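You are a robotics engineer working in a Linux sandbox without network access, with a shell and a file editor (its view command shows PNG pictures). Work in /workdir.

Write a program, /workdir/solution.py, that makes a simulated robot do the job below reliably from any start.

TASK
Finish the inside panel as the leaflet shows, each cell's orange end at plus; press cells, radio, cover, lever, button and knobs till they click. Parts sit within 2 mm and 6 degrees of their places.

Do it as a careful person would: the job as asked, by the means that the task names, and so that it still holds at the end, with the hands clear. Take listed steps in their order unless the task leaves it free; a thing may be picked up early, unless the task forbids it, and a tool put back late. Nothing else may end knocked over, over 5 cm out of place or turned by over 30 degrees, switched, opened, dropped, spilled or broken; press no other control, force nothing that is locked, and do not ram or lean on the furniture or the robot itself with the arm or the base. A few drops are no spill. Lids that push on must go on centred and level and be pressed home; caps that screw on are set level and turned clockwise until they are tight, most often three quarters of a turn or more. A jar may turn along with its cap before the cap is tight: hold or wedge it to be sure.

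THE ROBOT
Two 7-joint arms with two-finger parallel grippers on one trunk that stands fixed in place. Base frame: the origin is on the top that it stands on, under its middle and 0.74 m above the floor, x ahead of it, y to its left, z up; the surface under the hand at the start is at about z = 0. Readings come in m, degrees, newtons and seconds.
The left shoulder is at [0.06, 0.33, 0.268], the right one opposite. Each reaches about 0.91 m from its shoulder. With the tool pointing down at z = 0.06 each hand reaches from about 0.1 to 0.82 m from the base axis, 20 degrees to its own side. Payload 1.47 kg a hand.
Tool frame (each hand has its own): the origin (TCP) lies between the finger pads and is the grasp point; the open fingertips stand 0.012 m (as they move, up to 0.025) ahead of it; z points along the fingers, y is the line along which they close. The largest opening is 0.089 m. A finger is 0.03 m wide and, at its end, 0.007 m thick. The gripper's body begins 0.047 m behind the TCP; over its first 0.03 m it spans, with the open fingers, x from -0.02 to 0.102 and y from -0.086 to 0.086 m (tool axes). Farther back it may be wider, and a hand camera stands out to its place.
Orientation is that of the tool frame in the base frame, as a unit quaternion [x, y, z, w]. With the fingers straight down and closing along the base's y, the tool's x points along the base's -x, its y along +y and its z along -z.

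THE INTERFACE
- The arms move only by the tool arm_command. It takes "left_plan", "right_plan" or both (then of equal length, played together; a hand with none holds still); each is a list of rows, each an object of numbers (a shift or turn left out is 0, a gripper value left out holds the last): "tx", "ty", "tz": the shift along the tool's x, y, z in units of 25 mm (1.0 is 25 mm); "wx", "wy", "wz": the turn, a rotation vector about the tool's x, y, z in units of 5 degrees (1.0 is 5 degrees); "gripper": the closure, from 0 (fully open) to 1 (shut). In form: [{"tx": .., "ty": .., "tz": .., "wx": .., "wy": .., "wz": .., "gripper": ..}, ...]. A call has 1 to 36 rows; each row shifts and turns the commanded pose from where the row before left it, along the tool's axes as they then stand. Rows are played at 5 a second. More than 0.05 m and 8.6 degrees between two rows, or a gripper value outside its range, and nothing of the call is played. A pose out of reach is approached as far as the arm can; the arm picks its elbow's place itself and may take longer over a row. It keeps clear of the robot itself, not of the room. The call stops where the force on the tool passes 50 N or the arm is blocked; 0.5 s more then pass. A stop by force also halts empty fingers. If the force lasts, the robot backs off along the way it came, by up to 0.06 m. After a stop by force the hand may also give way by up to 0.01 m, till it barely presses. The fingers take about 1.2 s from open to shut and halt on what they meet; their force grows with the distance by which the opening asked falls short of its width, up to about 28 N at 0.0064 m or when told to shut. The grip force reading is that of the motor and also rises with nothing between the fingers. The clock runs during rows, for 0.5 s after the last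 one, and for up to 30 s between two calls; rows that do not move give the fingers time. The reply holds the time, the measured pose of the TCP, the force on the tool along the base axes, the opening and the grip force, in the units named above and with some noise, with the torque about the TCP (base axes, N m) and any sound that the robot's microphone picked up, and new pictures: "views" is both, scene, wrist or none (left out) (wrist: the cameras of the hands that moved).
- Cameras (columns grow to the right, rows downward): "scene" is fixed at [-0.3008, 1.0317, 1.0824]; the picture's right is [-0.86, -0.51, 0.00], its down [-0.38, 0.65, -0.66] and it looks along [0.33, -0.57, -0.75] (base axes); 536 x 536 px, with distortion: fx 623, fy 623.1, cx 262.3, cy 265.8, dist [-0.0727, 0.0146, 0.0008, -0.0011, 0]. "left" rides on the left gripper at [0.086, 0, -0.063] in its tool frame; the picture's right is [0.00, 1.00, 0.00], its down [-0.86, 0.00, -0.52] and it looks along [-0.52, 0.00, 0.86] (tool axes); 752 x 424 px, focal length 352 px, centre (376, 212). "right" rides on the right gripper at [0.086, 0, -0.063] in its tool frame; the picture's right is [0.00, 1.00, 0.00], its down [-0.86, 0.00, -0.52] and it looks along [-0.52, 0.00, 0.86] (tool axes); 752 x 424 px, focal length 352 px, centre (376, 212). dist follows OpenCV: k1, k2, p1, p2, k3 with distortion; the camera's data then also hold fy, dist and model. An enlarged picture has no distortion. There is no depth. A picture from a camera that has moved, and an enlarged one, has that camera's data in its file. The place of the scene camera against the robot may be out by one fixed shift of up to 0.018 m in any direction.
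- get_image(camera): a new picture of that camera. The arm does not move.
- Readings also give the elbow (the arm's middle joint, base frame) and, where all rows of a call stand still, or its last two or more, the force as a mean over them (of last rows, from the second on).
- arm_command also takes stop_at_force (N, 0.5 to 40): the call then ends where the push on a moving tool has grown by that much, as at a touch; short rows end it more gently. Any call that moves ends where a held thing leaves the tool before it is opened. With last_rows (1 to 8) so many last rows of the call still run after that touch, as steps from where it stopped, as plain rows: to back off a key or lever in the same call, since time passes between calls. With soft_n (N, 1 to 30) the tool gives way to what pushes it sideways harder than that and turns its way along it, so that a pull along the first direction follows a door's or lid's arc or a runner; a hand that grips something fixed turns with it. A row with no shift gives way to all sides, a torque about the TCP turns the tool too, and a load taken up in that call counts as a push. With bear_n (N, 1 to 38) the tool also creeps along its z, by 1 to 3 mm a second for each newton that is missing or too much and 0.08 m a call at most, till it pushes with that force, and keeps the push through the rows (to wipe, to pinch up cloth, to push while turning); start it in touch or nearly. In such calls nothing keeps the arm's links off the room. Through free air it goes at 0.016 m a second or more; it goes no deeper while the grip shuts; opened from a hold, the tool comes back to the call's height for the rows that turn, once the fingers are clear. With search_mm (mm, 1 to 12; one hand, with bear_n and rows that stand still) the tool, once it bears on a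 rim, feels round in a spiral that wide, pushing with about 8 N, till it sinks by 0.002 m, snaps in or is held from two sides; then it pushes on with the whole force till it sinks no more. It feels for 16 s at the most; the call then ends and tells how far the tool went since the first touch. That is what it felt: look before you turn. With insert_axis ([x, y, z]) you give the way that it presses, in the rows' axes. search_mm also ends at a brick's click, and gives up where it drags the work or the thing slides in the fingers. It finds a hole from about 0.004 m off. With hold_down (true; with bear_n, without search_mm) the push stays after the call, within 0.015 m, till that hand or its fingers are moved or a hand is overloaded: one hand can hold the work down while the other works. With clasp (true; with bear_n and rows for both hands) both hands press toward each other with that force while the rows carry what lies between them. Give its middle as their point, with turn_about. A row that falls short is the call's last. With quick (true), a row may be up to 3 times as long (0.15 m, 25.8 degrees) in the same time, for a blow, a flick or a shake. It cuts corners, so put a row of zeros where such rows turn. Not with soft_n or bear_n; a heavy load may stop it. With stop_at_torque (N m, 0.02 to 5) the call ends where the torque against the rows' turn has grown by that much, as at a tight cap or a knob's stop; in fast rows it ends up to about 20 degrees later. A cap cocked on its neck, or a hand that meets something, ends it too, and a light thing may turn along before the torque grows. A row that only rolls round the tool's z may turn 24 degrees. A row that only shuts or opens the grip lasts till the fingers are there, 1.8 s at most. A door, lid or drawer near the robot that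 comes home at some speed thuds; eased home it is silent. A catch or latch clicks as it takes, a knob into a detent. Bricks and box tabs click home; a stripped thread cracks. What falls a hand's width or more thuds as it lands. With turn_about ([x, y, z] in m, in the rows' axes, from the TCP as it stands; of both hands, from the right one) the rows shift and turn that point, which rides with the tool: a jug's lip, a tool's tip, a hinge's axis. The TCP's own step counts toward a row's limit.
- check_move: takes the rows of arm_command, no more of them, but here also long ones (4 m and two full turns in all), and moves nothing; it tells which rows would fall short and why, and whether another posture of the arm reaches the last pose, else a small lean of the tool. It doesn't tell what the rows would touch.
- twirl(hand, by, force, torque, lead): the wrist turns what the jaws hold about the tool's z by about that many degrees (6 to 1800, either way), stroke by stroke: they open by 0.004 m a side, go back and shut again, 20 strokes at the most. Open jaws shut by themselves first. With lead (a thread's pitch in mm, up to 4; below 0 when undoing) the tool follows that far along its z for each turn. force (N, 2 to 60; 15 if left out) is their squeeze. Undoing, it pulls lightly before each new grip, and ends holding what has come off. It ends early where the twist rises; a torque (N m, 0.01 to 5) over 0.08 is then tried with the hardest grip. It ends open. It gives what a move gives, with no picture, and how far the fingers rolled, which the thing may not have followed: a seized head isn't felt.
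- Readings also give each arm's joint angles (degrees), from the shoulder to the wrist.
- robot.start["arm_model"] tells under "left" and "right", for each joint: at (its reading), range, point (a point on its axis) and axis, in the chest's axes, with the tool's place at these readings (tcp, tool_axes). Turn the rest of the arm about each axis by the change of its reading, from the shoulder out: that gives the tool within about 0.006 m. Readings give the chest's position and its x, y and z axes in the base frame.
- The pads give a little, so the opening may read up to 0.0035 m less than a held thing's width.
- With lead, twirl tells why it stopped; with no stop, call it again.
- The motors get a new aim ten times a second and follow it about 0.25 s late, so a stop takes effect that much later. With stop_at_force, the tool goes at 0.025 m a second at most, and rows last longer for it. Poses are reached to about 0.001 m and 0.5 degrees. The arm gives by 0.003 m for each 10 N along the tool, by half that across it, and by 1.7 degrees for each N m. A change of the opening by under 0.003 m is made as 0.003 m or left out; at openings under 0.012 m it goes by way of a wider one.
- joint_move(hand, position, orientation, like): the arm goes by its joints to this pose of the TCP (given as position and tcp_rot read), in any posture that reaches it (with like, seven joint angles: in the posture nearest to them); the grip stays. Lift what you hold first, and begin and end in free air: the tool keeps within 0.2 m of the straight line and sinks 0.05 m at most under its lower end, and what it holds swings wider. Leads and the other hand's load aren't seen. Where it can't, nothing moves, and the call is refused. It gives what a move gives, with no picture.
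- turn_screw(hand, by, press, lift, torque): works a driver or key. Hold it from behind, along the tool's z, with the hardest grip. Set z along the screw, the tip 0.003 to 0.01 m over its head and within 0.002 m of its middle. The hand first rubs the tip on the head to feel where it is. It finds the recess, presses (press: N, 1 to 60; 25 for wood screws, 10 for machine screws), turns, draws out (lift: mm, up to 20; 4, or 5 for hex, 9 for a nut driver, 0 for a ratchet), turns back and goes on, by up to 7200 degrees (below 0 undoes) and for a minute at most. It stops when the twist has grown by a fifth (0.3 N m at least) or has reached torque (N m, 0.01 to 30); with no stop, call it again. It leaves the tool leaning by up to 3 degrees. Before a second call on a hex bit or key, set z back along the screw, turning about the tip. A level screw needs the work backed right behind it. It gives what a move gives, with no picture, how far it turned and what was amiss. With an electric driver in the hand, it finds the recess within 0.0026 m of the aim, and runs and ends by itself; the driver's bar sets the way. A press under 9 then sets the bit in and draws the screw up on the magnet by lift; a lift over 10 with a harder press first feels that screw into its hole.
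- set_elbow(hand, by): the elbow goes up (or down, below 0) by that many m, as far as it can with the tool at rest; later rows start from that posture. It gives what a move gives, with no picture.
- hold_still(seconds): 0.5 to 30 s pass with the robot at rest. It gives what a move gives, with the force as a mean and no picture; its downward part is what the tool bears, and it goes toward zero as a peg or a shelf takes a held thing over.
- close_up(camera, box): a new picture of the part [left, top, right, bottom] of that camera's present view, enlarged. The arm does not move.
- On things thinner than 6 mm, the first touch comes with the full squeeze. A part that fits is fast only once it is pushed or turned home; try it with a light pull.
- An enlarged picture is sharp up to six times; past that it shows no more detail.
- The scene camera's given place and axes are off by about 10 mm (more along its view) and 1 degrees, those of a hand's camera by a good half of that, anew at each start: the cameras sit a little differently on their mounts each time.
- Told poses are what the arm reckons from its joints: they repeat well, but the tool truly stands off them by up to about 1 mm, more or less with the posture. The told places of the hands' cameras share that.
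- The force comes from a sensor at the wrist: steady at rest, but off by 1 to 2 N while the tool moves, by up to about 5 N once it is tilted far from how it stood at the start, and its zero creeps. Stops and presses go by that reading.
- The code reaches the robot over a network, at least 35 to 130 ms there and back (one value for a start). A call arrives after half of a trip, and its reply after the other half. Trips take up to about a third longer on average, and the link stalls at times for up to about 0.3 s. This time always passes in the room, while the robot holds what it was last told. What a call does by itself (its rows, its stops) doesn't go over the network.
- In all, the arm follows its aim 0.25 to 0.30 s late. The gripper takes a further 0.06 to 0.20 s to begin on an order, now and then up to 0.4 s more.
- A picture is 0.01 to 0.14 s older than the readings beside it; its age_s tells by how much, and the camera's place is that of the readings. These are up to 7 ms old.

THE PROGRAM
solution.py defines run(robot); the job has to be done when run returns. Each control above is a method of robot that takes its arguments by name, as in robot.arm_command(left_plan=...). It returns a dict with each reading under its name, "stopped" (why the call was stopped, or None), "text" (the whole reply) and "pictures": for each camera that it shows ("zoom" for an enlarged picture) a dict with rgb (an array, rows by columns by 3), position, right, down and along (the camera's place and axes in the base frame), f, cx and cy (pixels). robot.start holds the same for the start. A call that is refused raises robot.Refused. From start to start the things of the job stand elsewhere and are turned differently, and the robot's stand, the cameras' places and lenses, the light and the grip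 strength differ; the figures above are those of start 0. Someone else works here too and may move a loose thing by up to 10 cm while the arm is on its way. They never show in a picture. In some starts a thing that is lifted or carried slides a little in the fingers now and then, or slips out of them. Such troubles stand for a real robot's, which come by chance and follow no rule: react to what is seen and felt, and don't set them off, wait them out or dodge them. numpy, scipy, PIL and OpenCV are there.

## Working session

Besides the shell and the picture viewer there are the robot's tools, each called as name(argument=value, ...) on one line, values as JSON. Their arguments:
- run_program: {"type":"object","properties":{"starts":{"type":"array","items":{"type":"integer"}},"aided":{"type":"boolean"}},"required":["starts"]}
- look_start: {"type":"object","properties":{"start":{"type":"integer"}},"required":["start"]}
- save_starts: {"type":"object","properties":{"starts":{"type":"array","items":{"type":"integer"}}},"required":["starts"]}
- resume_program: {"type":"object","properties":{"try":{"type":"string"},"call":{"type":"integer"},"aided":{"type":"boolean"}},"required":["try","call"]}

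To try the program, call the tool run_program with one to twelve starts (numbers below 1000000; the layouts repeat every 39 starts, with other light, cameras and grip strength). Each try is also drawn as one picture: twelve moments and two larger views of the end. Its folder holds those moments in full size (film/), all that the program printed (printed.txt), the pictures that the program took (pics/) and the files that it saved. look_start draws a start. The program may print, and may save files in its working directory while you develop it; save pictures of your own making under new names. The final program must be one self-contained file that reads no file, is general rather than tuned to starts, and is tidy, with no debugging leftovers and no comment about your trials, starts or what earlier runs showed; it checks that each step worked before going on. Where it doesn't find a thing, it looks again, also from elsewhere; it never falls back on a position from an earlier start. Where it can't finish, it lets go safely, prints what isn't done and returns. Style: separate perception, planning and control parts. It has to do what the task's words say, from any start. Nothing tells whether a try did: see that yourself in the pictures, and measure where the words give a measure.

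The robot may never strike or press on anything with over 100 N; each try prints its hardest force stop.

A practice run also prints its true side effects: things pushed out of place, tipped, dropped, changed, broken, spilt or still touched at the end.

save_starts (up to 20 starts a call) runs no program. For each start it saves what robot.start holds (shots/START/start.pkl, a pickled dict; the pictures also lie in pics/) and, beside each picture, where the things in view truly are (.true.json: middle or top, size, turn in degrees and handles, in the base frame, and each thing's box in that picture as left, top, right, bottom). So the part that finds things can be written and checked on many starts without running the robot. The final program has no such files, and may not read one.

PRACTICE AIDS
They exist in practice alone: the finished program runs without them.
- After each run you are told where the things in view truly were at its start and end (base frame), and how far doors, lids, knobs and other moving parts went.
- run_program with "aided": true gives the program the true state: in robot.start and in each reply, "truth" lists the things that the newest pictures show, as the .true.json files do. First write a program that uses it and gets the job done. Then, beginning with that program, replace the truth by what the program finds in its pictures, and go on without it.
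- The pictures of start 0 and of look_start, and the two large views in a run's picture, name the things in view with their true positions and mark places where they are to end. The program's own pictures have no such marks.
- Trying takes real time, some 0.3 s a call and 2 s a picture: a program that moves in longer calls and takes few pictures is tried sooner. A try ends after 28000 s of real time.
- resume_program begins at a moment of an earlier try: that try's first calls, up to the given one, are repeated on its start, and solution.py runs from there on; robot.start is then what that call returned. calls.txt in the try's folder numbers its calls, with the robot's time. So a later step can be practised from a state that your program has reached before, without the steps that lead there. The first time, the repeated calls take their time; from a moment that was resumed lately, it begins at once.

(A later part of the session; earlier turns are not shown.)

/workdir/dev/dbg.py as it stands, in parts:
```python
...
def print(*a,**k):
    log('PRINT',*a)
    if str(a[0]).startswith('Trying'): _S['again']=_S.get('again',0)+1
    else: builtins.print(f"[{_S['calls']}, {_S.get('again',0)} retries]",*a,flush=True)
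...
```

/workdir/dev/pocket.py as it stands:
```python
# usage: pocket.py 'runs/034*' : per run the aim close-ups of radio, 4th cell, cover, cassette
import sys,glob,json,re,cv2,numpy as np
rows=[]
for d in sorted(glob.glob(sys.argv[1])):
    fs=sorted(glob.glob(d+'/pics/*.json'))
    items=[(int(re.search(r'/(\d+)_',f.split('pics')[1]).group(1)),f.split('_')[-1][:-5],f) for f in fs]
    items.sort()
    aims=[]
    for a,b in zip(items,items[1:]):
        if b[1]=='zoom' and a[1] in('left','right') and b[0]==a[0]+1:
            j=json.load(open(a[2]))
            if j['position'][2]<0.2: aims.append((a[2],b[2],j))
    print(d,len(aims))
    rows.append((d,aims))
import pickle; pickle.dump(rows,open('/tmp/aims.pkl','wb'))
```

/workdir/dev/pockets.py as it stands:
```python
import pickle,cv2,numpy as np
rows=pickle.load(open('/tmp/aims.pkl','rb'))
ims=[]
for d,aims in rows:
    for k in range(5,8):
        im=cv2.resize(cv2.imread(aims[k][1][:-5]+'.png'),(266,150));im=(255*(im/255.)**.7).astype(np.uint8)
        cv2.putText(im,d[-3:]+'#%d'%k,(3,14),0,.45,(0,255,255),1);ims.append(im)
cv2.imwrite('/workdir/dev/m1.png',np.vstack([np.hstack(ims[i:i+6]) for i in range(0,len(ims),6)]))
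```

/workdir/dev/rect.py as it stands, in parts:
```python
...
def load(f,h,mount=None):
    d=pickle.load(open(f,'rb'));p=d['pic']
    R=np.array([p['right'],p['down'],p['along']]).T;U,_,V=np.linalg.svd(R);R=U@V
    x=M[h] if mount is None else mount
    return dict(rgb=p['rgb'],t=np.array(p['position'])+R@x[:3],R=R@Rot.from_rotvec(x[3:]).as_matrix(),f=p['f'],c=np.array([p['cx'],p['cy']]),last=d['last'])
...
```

View /workdir/runs/051_start325/film.png

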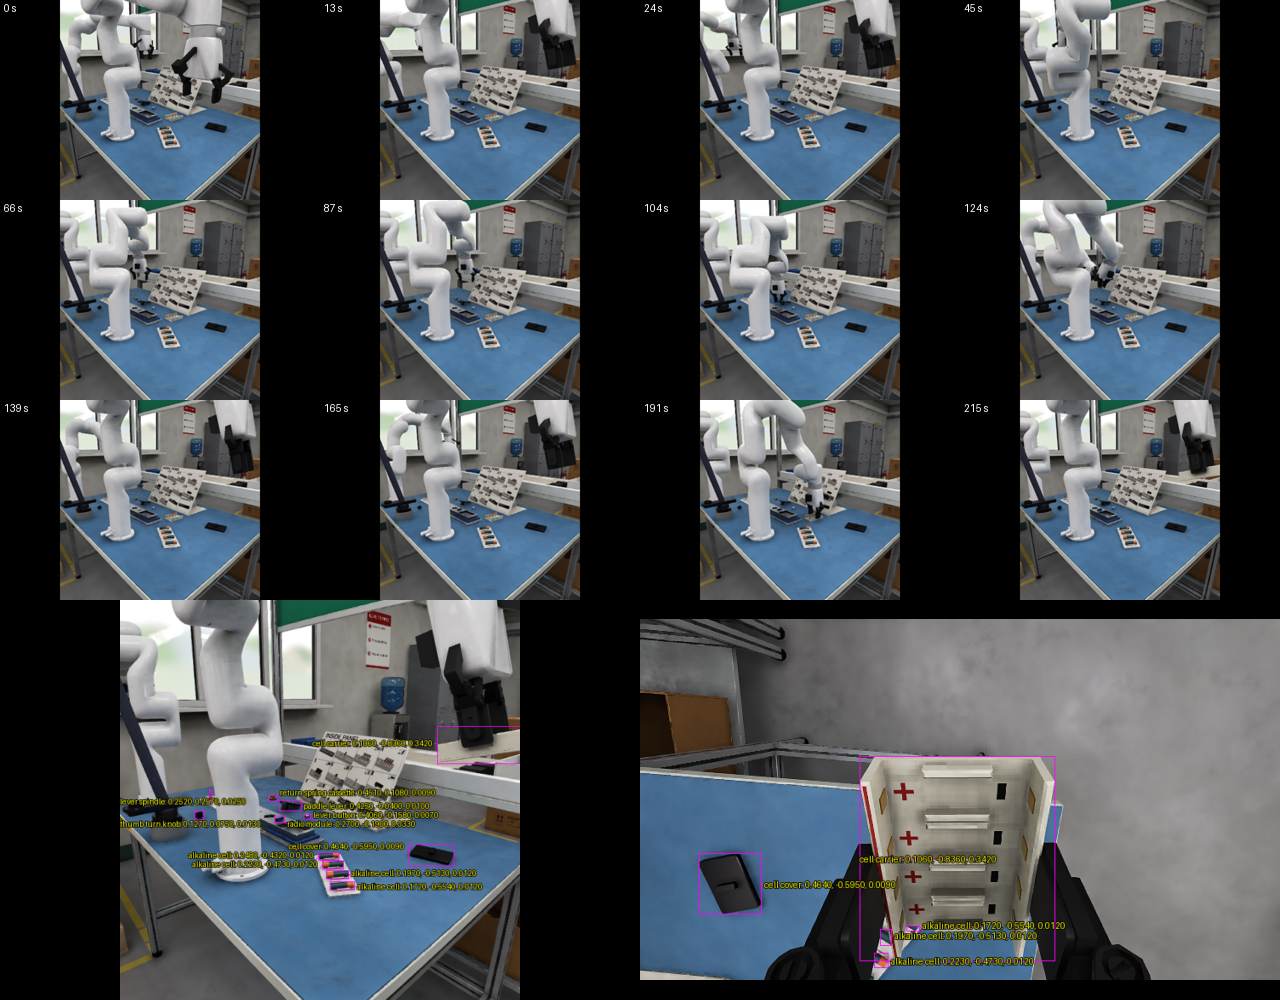

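```bash
cd /workdir; cat src/e2_mover.py; cat src/d3_moves.py
```

```text
# ======================================================================================
# Control: the arms' ways
# ======================================================================================

class Mover:
    """Brings the arms to their stands and away again."""

    def __init__(self, rig, planner):
        self.rig, self.planner, self.world = rig, planner, rig.world
        self.trails = {hand: [] for hand in OTHER}      # the postures that each arm came through last

    def go(self, hand, posture, slack=2.0):
        if self.world.stands_in(hand, posture, slack):
            return
        way = self.planner.plan_way(hand, posture, self.trails[hand])
        if way is None:
            raise Blocked(f'no free way for the {hand} arm')
        for posture in way:
            self.trails[hand] = self.trails[hand][-7:] + [self.world.postures[hand]]
            if self.rig.swing(hand, posture)['stopped']:
                raise Blocked(f'the {hand} arm was stopped on its way')

    def clear(self, hand, posture):
        """Sends an arm to a resting posture, after the other one if that is in its way."""
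        with contextlib.suppress(Blocked):
            if self.world.stands_in(hand, posture, 8) or not self.planner.space(hand).crowds(posture):
                return self.go(hand, posture, slack=8)
        self.go(OTHER[hand], self.planner.rests(OTHER[hand])[0], slack=8)
        return self.go(hand, posture, slack=8)

    def take_up(self, stand):
        if stand is None:
            raise Blocked('no posture found for the next move')
        if not self.world.loads[stand.hand] and abs(self.world.gaps[stand.hand] - stand.opened) > 1.5:
            self.rig.set_gap(stand.hand, stand.opened)
        try:
            if stand.rest is not None:
                self.clear(OTHER[stand.hand], stand.rest)
            self.go(stand.hand, stand.before)
        except Blocked:
            self.planner.refused.append((stand.hand, stand.tool))
            raise

    def check(self, stand, *targets):
        """Asks the robot whether the hand can go on to these poses; if not, the stand is not planned again."""
        if not self.rig.can_slide(stand.hand, *targets):
            self.planner.refused.append((stand.hand, stand.tool))
            raise Blocked(f'the {stand.hand} hand would not arrive')

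    def reach(self, stand, target, step=12.0, tolerance=4.0, **options):
        """A straight move that has to arrive; where it doesn't, the stand is not planned again."""
        self.rig.slide(stand.hand, target, step=step, pause=0 if options else 1, **options)
        if not np.less(apart(self.rig.tool(stand.hand), target), (tolerance, 2.5)).all():
            self.planner.refused.append((stand.hand, stand.tool))
            raise Blocked(f'the {stand.hand} hand did not arrive')

    def withdraw(self, hand, back=30.0, up=25.0):
        """Back along the fingers, then up."""
        behind = self.rig.aims[hand] @ shift(z=-back)
        self.rig.slide(hand, behind, shift(z=up) @ behind, step=12)

    def park(self):
        for hand in OTHER:
            self.clear(hand, self.planner.rests(hand)[0])
# ======================================================================================
# Planning: which hand takes a part, how, and whether it passes it to the other
# ======================================================================================

APPROACH, LIFT, HOVER = 60.0, 55.0, 30.0
EXCHANGE_COST = 7.0


@dataclass(eq=False)
class Stand:
    """One hand at the part: where the part is, and the arm's posture before it goes straight there."""
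    hand: str
    grip: Grip
    part: np.ndarray
    opened: float
    before: np.ndarray = None
    rest: np.ndarray = None     # the posture of the other arm meanwhile
    cost: float = 0.0
    short: float = 0.0          # how far above its seat the fingers have to let the part go
    rise: float = LIFT          # how much of a lift goes straight up; the rest goes back along the fingers

    @property
    def tool(self):
        return self.part @ self.grip.tool

    def lift(self, tool):
        """The poses through which the part is lifted."""
        raised = shift(z=self.rise) @ tool
        return [raised, raised @ shift(z=self.rise - LIFT)]


class Planner:
    def __init__(self, world):
        self.world = world
        self.refused = []       # (hand, tool pose) that turned out not to work

    def rests(self, hand):
        """Postures in which an idle arm is out of the way, the usual one first."""
        swing = SIDE[hand] * self.world.arms[hand].sense
        return np.array([[swing * out, -8, 0, 108, 0, 64, 0] for out in (85, 35, 105)], float)

    def on_tool(self, hand, gap=None):
        load = self.world.loads[hand]
        balls = hand_balls(self.world.gaps[hand] if gap is None else gap)
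        return np.r_[balls, load_balls(load.kind, load.in_tool)] if load else balls

    def space(self, hand, others=None, gap=None):
        """The room of an arm while the other stands as it does, or in one of the given postures."""
        other = OTHER[hand]
        others = self.world.postures[other][None] if others is None else others
        return Space(self.world.arms[hand], self.on_tool(hand, gap), self.world.things + self.world.bounds,
                     self.world.arms[other].balls(others, self.on_tool(other)))

    def plan_way(self, hand, goal, trail):
        """The postures on the way to a goal, or None. A load is carried low and well within the table."""
        def toll(places):
            if not self.world.loads[hand]:
                return np.zeros(len(places))
            return (np.maximum(0, places[:, 2] - 130) + np.maximum(0, 200 - self.world.inside_table(places))) / 2
        return self.space(hand).route(self.world.postures[hand], goal, trail, toll)

    def allowed(self, hand, tool):
        return not any(hand == whose and all(np.less(apart(tool, bad), (12, 10))) for whose, bad in self.refused)

    def reachable(self, hand, stands, way, aloft=False):
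        """Those of the stands that the arm can take up along way(stand), its last pose coming first."""
        foot = self.world.arms[hand].foot
        stands = [stand for stand in stands
                  if norm(stand.tool[:2, 3] - foot[:2]) < 900 and self.allowed(hand, stand.tool)]
        if not stands:
            return []
        rests = self.rests(OTHER[hand])
        space = self.space(hand, rests, max(stand.opened for stand in stands))
        upheaval = 0.5 + (6 if self.world.loads[hand] else 0.5) * space.crowds(self.world.postures[hand])
        elsewhere = [not self.world.stands_in(OTHER[hand], rest, 8) for rest in rests]
        bother = np.arange(len(rests)) / 4 + upheaval * elsewhere
        found = zip(stands, *space.stands([way(stand) for stand in stands], aloft, bother))
        done = [replace(stand, hand=hand, before=path[-1], rest=rests[rest], cost=stand.cost + cost)
                for stand, path, cost, rest in found if cost < np.inf]
        return sorted(done, key=lambda stand: stand.cost)

    def take_options(self, thing, grips):
        """The grips whose fingertips have room at the part as it lies, as stands, the most promising first."""
        relief = Relief(self.world.besides(thing), finger_room=1)
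        tools = thing.pose @ np.array([grip.tool for grip in grips])
        tilts = tilt_of(-tools[:, :3, 2])
        usable = (tilts < 65) & relief.may_admit(tools, np.array([grip.width for grip in grips]))
        rise = LIFT if not self.world.by_a_foot(thing) else 15 if thing.kind in (CELL, SPINDLE) else 5
        stands = [Stand('', grips[k], thing.pose, 0.0, rise=rise,
                        cost=grips[k].cost + tilts[k] / 20 + (tilts[k] / 45) ** 4) for k in np.flatnonzero(usable)]
        return relief, sorted(stands, key=lambda stand: stand.cost)

    def takes(self, relief, options, hands, wanted=lambda stand: True, batch=16):
        """Yields lists of stands in which the hands can take the part, one for each site and turn of the tool."""
        seen, found = set(), []
        for stand in options:
            key = stand.grip.site, (stand.grip.tool[:3, :3] * 5).round().astype(int).tobytes()
            if key in seen:
                continue
            width = stand.grip.width
            by = next((by for by in (14, 9, 5) if relief.admits(stand.tool, width, wider(width, by), APPROACH)), 0)
            if by and wanted(stand):
                seen.add(key)
                found.append(replace(stand, opened=wider(width, by), cost=stand.cost + 6 / by))
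            if len(found) == batch:
                yield [taken for hand in hands for taken in self.reachable(hand, found, self.way_to_take)]
                found = []
        yield [taken for hand in hands for taken in self.reachable(hand, found, self.way_to_take)]

    @staticmethod
    def way_to_take(stand):
        return [stand.tool, *stand.lift(stand.tool), stand.tool @ shift(z=-APPROACH)]

    def put_options(self, kind, seat, grips):
        """For each grip the stands in which the fingertips have room when the part is about to go home."""
        relief = Relief(self.world.things, finger_room=0)
        held, widths = np.array([grip.tool for grip in grips]), np.array([grip.width for grip in grips])
        options = {}
        for part in seat @ kind.turns[::3 if kind is BUTTON else 1]:
            tools = shift(z=kind.loose[-1]) @ part @ held
            tilts = tilt_of(-tools[:, :3, 2])
            for k in np.flatnonzero((tilts < 47) & relief.may_admit(tools, widths)):
                cost = grips[k].cost + tilts[k] / 7 + (tilts[k] / 33) ** 4
                options.setdefault(grips[k], []).append(Stand('', grips[k], part, wider(widths[k], 4), cost=cost))
        return relief, options

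    @staticmethod
    def lowest(kind, relief, stand):
        """The stand with the lowest height at which the hand has room to let the part go, or None."""
        for short in kind.loose:
            if relief.admits(shift(z=short) @ stand.tool, stand.grip.width, stand.opened, 30):
                return replace(stand, short=short, cost=stand.cost + (short - kind.loose[0]) / 2)
        return None

    def puts(self, kind, relief, stands, hand):
        stands = [stand for stand in (self.lowest(kind, relief, stand) for stand in stands) if stand]
        return self.reachable(hand, stands,
                              lambda stand: [shift(z=z) @ stand.tool for z in (stand.short, kind.lead + HOVER)])

    def best_puts(self, kind, relief, options, hand, count=10):
        """The best stands at the seat for one hand, with grips that differ."""
        stands = sorted(itertools.chain(*options.values()), key=lambda stand: stand.cost)
        found = {}
        for k in range(0, min(len(stands), 480), 60):
            for stand in self.puts(kind, relief, stands[k:k + 60], hand):
                found.setdefault(stand.grip, stand)
            if len(found) >= count:
                break
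        return sorted(found.values(), key=lambda stand: stand.cost)[:3 * count]

    def plan_take(self, thing, seat):
        """The stand in which to take a part so that it can reach its seat, or None."""
        kind, grips = thing.kind, grips_of(thing.kind)
        relief, options = self.take_options(thing, grips)
        at_seat, put_options = self.put_options(kind, seat, grips)
        best = None
        direct = sorted((stand for stand in options if stand.grip in put_options),
                        key=lambda stand: stand.cost + min(put.cost for put in put_options[stand.grip]))
        for takes in itertools.islice(self.takes(relief, direct, OTHER, lambda stand: any(
                self.lowest(kind, at_seat, put) for put in put_options[stand.grip])), 8):
            for hand in OTHER:
                mine = {take.grip: take for take in takes if take.hand == hand}
                for put in self.puts(kind, at_seat, [put for grip in mine for put in put_options[grip]], hand):
                    cost = mine[put.grip].cost + put.cost
                    if not best or cost < best.cost:
                        best = replace(mine[put.grip], cost=cost)
            if best:
                break
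        if best and best.cost < 2 * grips[0].cost + EXCHANGE_COST + 4:
            return best
        for hand in OTHER:
            for put in self.best_puts(kind, at_seat, put_options, OTHER[hand])[:12]:
                worth = [stand for stand in options if not best or stand.cost + put.cost + EXCHANGE_COST < best.cost]
                for takes in itertools.islice(self.takes(relief, worth[:1500], [hand],
                                                         lambda stand: side_by_side(stand.grip, put.grip)), 4):
                    cost = takes[0].cost + put.cost + EXCHANGE_COST if takes else np.inf
                    if cost < (best.cost if best else np.inf):
                        best = replace(takes[0], cost=cost)
                    if takes:
                        break
        anyhow = (takes for offset in (0, 5, -5)
                  for takes in self.takes(*self.take_options(thing, grips_of(kind, offset)), OTHER) if takes)
        return best or min(next(anyhow, []), key=lambda stand: stand.cost, default=None)

    def any_takes(self, thing, count=12):
        """Some stands in which a part can be taken, whatever is to become of it; the best first."""
        batches = self.takes(*self.take_options(thing, grips_of(thing.kind)), OTHER)
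        return sorted(itertools.islice(itertools.chain.from_iterable(batches), count), key=lambda stand: stand.cost)

    def plan_rescue(self, thing):
        """The stand in which to take a part now, if those that are fitted before it would shut it in; else None."""
        later = Planner(self.world.just_before(thing.kind)).any_takes(thing)
        now = self.any_takes(thing) if len(later) < 6 else []
        return now[0] if len(now) > len(later) else None

    def plan_put(self, hand, seat):
        """The stand in which this hand brings its load to the seat, or None."""
        load = self.world.loads[hand]
        grip = Grip(inverse(load.in_tool), load.width)
        relief, options = self.put_options(load.kind, seat, [grip])
        return next(iter(self.puts(load.kind, relief, options.get(grip, []), hand)), None)

    def plan_exchange(self, hand, seat):
        """Two stands, the giver's and the taker's, that bring the load nearer to its seat; or None."""
        load, other = self.world.loads[hand], OTHER[hand]
        giving, grips = Grip(inverse(load.in_tool), load.width), grips_of(load.kind)
        relief, options = self.put_options(load.kind, seat, grips)
        beside = {grip: options[grip] for grip in list(options)[:600] if side_by_side(giving, grip)}
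        puts = self.best_puts(load.kind, relief, beside, other)[:6]
        return next(filter(None, (self.meeting(hand, giving, put.grip) for put in puts)), None)

    def meeting(self, hand, giving, taking):
        """Where in the air two hands can hold a part together."""
        other, random = OTHER[hand], np.random.default_rng(len(self.refused))
        parts = np.tile(np.eye(4), (6000, 1, 1))
        parts[:, :3, :3] = Rotation.random(len(parts), random_state=random).as_matrix()
        parts[:, :3, 3] = random.uniform((200, -200, 130), (360, 200, 300), (len(parts), 3))
        ease = sum((parts @ grip.tool)[:, :3, 2] @ (0.3, -0.8 * SIDE[whose], -1)
                   for whose, grip in ((hand, giving), (other, taking)))
        parts = parts[np.argsort(-ease)[:150]]
        paths, costs = {}, parts[:, 2, 3] / 100
        for whose, grip in ((hand, giving), (other, taking)):
            space = self.space(whose, self.rests(OTHER[whose])[:1], wider(grip.width, 10))
            ways = [[part @ grip.tool, part @ grip.tool @ shift(z=-APPROACH)] for part in parts]
            paths[whose], cost, _ = space.stands(ways, hand_too=True)
            costs = costs + np.where([self.allowed(whose, way[0]) for way in ways], cost, np.inf)
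        for k in np.argsort(costs)[:np.isfinite(costs).sum()]:
            balls = [self.world.arms[whose].balls(paths[whose][k][:1], hand_balls(FULL_GAP)) for whose in (hand, other)]
            if all(ball_gap(centres[:, links < 7], radii[links < 7], *rest[:2]) > 40
                   for (centres, radii, links), rest in (balls, balls[::-1])):
                return (Stand(hand, giving, parts[k], wider(giving.width, 8), paths[hand][k][0], self.rests(other)[0]),
                        Stand(other, taking, parts[k], wider(taking.width, 8), paths[other][k][1]))
        return None

    def plan_set_down(self, hand):
        """The stand in which to lay the load on a free place of the mat that both hands reach well, or None."""
        load = self.world.loads[hand]
        kind, grip = load.kind, Grip(inverse(load.in_tool), load.width)
        relief, opened = Relief(self.world.things, finger_room=3), wider(load.width, 8)
        room = ndimage.distance_transform_edt(relief.heights[::5, ::5] == 0) * 5
        places = lattice((100, -450, 0), (520, 450, 0), 30)
        places = places[self.world.inside_table(places) > 90]

        def unease(place):
            crowding = max(0, kind.shape.radius + 60 - room[tuple(relief.cell(place) // 5)])
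            return crowding * 10 + sum(abs(norm(place - arm.foot) - 420) for arm in self.world.arms.values())

        stands = []
        for place, rest, spin in itertools.product(sorted(places, key=unease)[:12:4], resting_poses(kind), kind.turns):
            tilt = tilt_of(-(rest @ spin @ grip.tool)[:3, 2])
            cost = unease(place) / 100 + tilt / 15 + tilt_of(rest[:3, 2]) / 90
            stands += [Stand('', grip, shift(*place) @ turn(Z, yaw) @ rest @ spin, opened, cost=cost)
                       for yaw in range(0, 360, 45) if tilt < 65]
        for short in (0, 3, 8, 15):
            fitting = (replace(stand, short=short) for stand in sorted(stands, key=lambda stand: stand.cost)
                       if relief.admits(shift(z=short) @ stand.tool, load.width, opened))
            if found := self.reachable(hand, list(itertools.islice(fitting, 120)), lambda stand: [
                    stand.tool, stand.tool @ shift(z=-APPROACH), shift(z=LIFT) @ stand.tool]):
                return found[0]
        return None

    def handiest(self, stands, way, aloft=False):
        """The stand that either hand takes up most easily from where it is, or None."""
        found = [stand for hand in OTHER if not self.world.loads[hand]
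                 for stand in self.reachable(hand, stands, way, aloft)]
        return min(found, default=None, key=lambda stand: stand.cost + norm(
            (stand.before - self.world.postures[stand.hand]) * JOINT_WEIGHTS) / 80)

    def plan_press(self, thing):
        """The stand in which the shut fingertips, or an edge of them, rest on a part that is home; or None."""
        relief = Relief(self.world.besides(thing), finger_room=0)
        under = carry(thing.pose, lattice((-4, -4, 0), (4, 4, 0), 1))[:, :2]
        top = max(solid.roof(thing.pose, under).max() for solid in thing.shape.solids)
        over = pose(np.r_[thing.pose[:2, 3], top], self.world.housing.pose[:3, :3])
        # Tips that lie along a cell would slide off it.
        skews = (0, 20, -20) if thing.kind is CELL else (0, 30, -30, 60, -60, 90)
        hover = shift(z=thing.kind.loose[-1] + HOVER)
        for leans in ((0,), (10, -10), (20, -20), (32, -32)):
            stands = [Stand('', fingertips(across + skew, lean), over, 0.0, cost=abs(skew) / 45)
                      for across in (90, -90) for skew in skews for lean in leans]
            stands = [stand for stand in stands if relief.admits(shift(z=1) @ stand.tool, 0, 0)] or stands
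            if found := self.handiest(stands, lambda stand: [stand.tool, hover @ stand.tool]):
                return found
        return None

    def ways_out(self, thing, relief):
        """Level shifts along which a part can slide to a freer place, the best first."""
        points, world = carry(thing.pose, thing.kind.probes), self.world
        around = points[::5, None] + at_height(np.r_[circle(20, 8), circle(50, 8)], 0)
        posts = np.array([np.zeros(3)] + [arm.foot for arm in world.arms.values()])

        def caught(points):
            return (relief.over(relief.heights, points) < -2).mean()

        def unease(move):
            place = thing.middle + move
            return (4 * caught(around + move) + np.maximum(0, 240 - norm(place - posts)).sum() / 100
                    + max(0, 90 - world.inside_table([place])[0]) / 50 + norm(move) / 400)

        moves = [move for way in (10, 18, 30, 50, 80) for move in at_height(circle(2 * way, 16), 0)
                 if max(caught(points + step) for step in np.linspace(0, move, 12)) < caught(points) + 0.01]
        return sorted((move for move in moves if unease(move) < unease(np.zeros(3)) - 0.05), key=unease)

    def behind(self, thing, relief, way, aside):
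        """Yields stands with the shut fingers close behind a part that is to go this way, one for each turn of them."""
        across = np.cross(Z, way)
        points = carry(thing.pose, thing.kind.probes) - thing.middle
        back = (points[np.abs(points @ across - aside) < 7] @ way).min(initial=0)
        spots = thing.middle + aside * across + (back - np.arange(4, 31, 4))[:, None] * way
        spots[:, 2] = self.world.level_at(spots[:, :2]) + 3
        spots = spots[spots[:, 2] < thing.middle[2] + 1]
        tilts = [(0, 0)] + [tilt for angle in (15, -15, 30, -30) for tilt in ((angle, 0), (0, angle))]
        for heading, tilt in itertools.product(range(0, 360, 30), tilts):
            stands = (Stand('', fingertips(heading, *tilt), shift(*spot), 0.0, cost=norm(tilt) / 10) for spot in spots)
            yield from itertools.islice((stand for stand in stands if relief.admits(stand.tool, 0, 0)), 1)

    def plan_push(self, thing):
        """A stand behind a hemmed-in part, and the shift of the hand that brings it into the open; or None."""
        with_it, without = Relief(self.world.things, finger_room=2), Relief(self.world.besides(thing), finger_room=1)
        for aside, move in itertools.product((0, 0.3, -0.3), self.ways_out(thing, without)[:12]):
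            stands = [stand for stand in self.behind(thing, with_it, unit(move), aside * thing.shape.radius)
                      if all(without.admits(shift(*share * move) @ stand.tool, 0, 0) for share in (0.3, 0.65, 1))]
            if found := self.handiest(stands, lambda stand: [
                    stand.tool, shift(*move) @ stand.tool, stand.tool @ shift(z=-APPROACH)]):
                return found, move
        return None

    def in_sight(self, patch, eye):
        """Whether nothing known stands between a camera and the patch."""
        points = np.r_[patch.corners[patch.corners[:, 2] > 0], [patch.middle]]
        return not any(thing.shape.hides(carry(inverse(thing.pose), points), carry(inverse(thing.pose), eye), -8).any()
                       for thing in self.world.things if thing.shape in (MAST, ARM_FOOT, EASEL)
                       and thing.shape.distance(carry(inverse(thing.pose), points)).min() > 8)

    def plan_look(self, patch):
        """A stand with a slanting view of the patch, from another side than before; or None."""
        stands = []
        for heading, lean, distance in itertools.product(range(0, 360, 30), (5, -10, 20), (260, 360)):
            tool = shift(*patch.middle) @ turn(Z, heading) @ DOWN @ turn(Y, lean) @ shift(*-carry(CAMERA, distance * Z))
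            eye = carry(tool, CAMERA[:3, 3])
            side = unit((eye - patch.middle)[:2])
            cost = sum(10 * max(0, side @ look) for look in patch.looks) - 14 * abs(side @ patch.toward)
            if self.in_sight(patch, eye):
                stands.append(Stand('', Grip(tool, FULL_GAP), np.eye(4), FULL_GAP,
                                    cost=cost + abs(lean - 5) / 10 + distance / 70))
        return self.handiest(stands, lambda stand: [stand.tool], aloft=True)

    def plan_overview(self, hand, bearing):
        """The stand from which a hand's camera looks down on a sector of the table, or None."""
        over = shift(*self.world.arms[hand].foot) @ turn(Z, bearing * SIDE[hand]) @ shift(420, 0, 440)
        tool = over @ turn(Y, 13) @ turn(Z, -90) @ turn(X, 180) @ inverse(CAMERA)
        stand = Stand(hand, Grip(tool, FULL_GAP), np.eye(4), FULL_GAP)
        return next(iter(self.reachable(hand, [stand], lambda stand: [tool], aloft=True)), None)
```

```bash
cd /workdir; md5sum solution.py runs/051_start325/solution.py; export OMP_NUM_THREADS=1; timeout 50 python3 dev/pocket.py 'runs/051*' | tail -15; timeout 20 python3 dev/pockets.py; ls -l dev/m1.png
```

```text
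c2301a229de4167b9b1f9572996d3220  solution.py
c2301a229de4167b9b1f9572996d3220  runs/051_start325/solution.py
runs/051_start307 13
runs/051_start315 13
runs/051_start316 14
runs/051_start317 14
runs/051_start318 13
runs/051_start319 13
runs/051_start320 14
runs/051_start321 14
runs/051_start322 13
runs/051_start323 14
runs/051_start324 13
runs/051_start325 1
-rw-r--r-- 1 agent agent 1065245 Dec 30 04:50 dev/m1.png
Traceback (most recent call last):
  File "/workdir/dev/pockets.py", line 6, in <module>
    im=cv2.resize(cv2.imread(aims[k][1][:-5]+'.png'),(266,150));im=(255*(im/255.)**.7).astype(np.uint8)
                             ~~~~^^^
IndexError: list index out of range
```

```bash
cd /workdir; cat dev/pocket.py dev/pockets.py; timeout 40 python3 dev/pocket.py 'runs/051_start3[012][0-46-9]' >/dev/null; timeout 20 python3 dev/pockets.py; ls -l dev/m1.png
```

```text
# usage: pocket.py 'runs/034*' : per run the aim close-ups of radio, 4th cell, cover, cassette
import sys,glob,json,re,cv2,numpy as np
rows=[]
for d in sorted(glob.glob(sys.argv[1])):
    fs=sorted(glob.glob(d+'/pics/*.json'))
    items=[(int(re.search(r'/(\d+)_',f.split('pics')[1]).group(1)),f.split('_')[-1][:-5],f) for f in fs]
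    items.sort()
    aims=[]
    for a,b in zip(items,items[1:]):
        if b[1]=='zoom' and a[1] in('left','right') and b[0]==a[0]+1:
            j=json.load(open(a[2]))
            if j['position'][2]<0.2: aims.append((a[2],b[2],j))
    print(d,len(aims))
    rows.append((d,aims))
import pickle; pickle.dump(rows,open('/tmp/aims.pkl','wb'))
import pickle,cv2,numpy as np
rows=pickle.load(open('/tmp/aims.pkl','rb'))
ims=[]
for d,aims in rows:
    for k in range(5,8):
        im=cv2.resize(cv2.imread(aims[k][1][:-5]+'.png'),(266,150));im=(255*(im/255.)**.7).astype(np.uint8)
        cv2.putText(im,d[-3:]+'#%d'%k,(3,14),0,.45,(0,255,255),1);ims.append(im)
cv2.imwrite('/workdir/dev/m1.png',np.vstack([np.hstack(ims[i:i+6]) for i in range(0,len(ims),6)]))
-rw-r--r-- 1 agent agent 1875379 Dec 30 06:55 dev/m1.png
```

View /workdir/dev/m1.png

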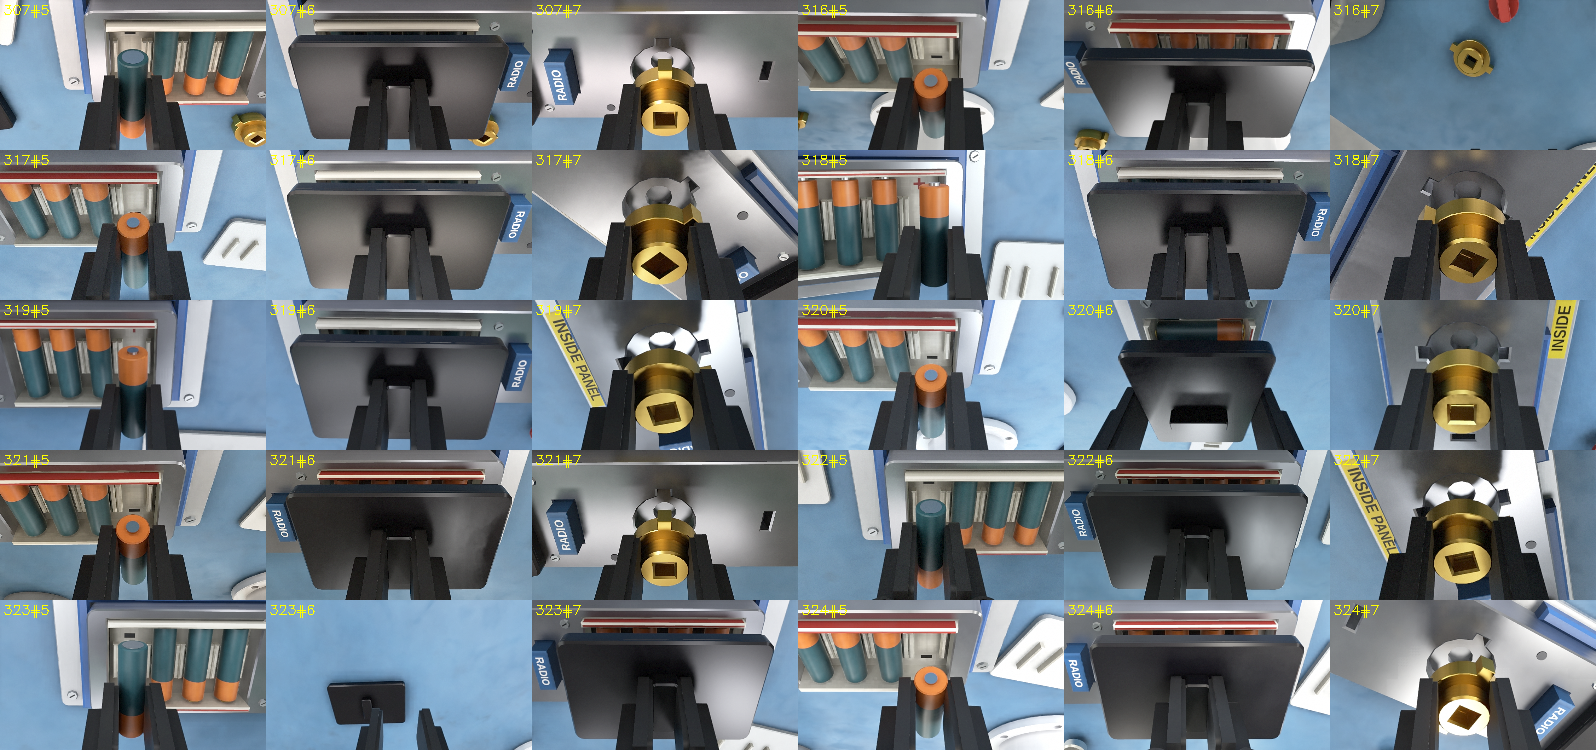

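```bash
cd /workdir; cp dev/m1.png dev/m1_a.png; python3 - <<'EOF'
import pickle
print([d for d,_ in pickle.load(open('/tmp/aims.pkl','rb'))])
EOF
timeout 20 python3 dev/pocket.py 'runs/051_start315' >/dev/null; python3 - <<'EOF'
import pickle,cv2,numpy as np
(d,aims),=pickle.load(open('/tmp/aims.pkl','rb'))
cv2.imwrite('/workdir/dev/m2.png',np.hstack([cv2.resize(cv2.imread(aims[k][1][:-5]+'.png'),(400,225)) for k in (5,6,7)]))
EOF
```

```text
['runs/051_start307', 'runs/051_start316', 'runs/051_start317', 'runs/051_start318', 'runs/051_start319', 'runs/051_start320', 'runs/051_start321', 'runs/051_start322', 'runs/051_start323', 'runs/051_start324']
```

View /workdir/dev/m2.png

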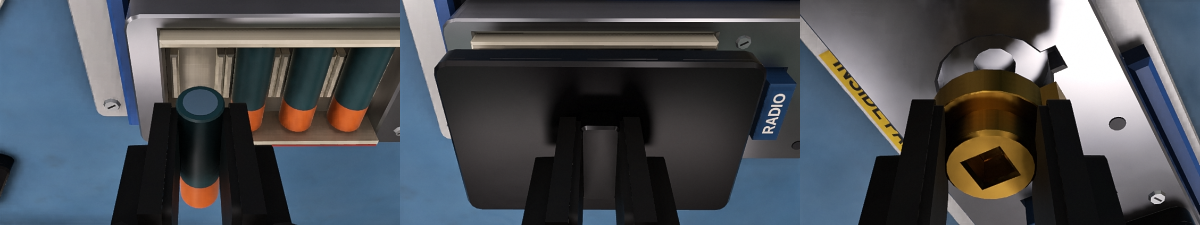

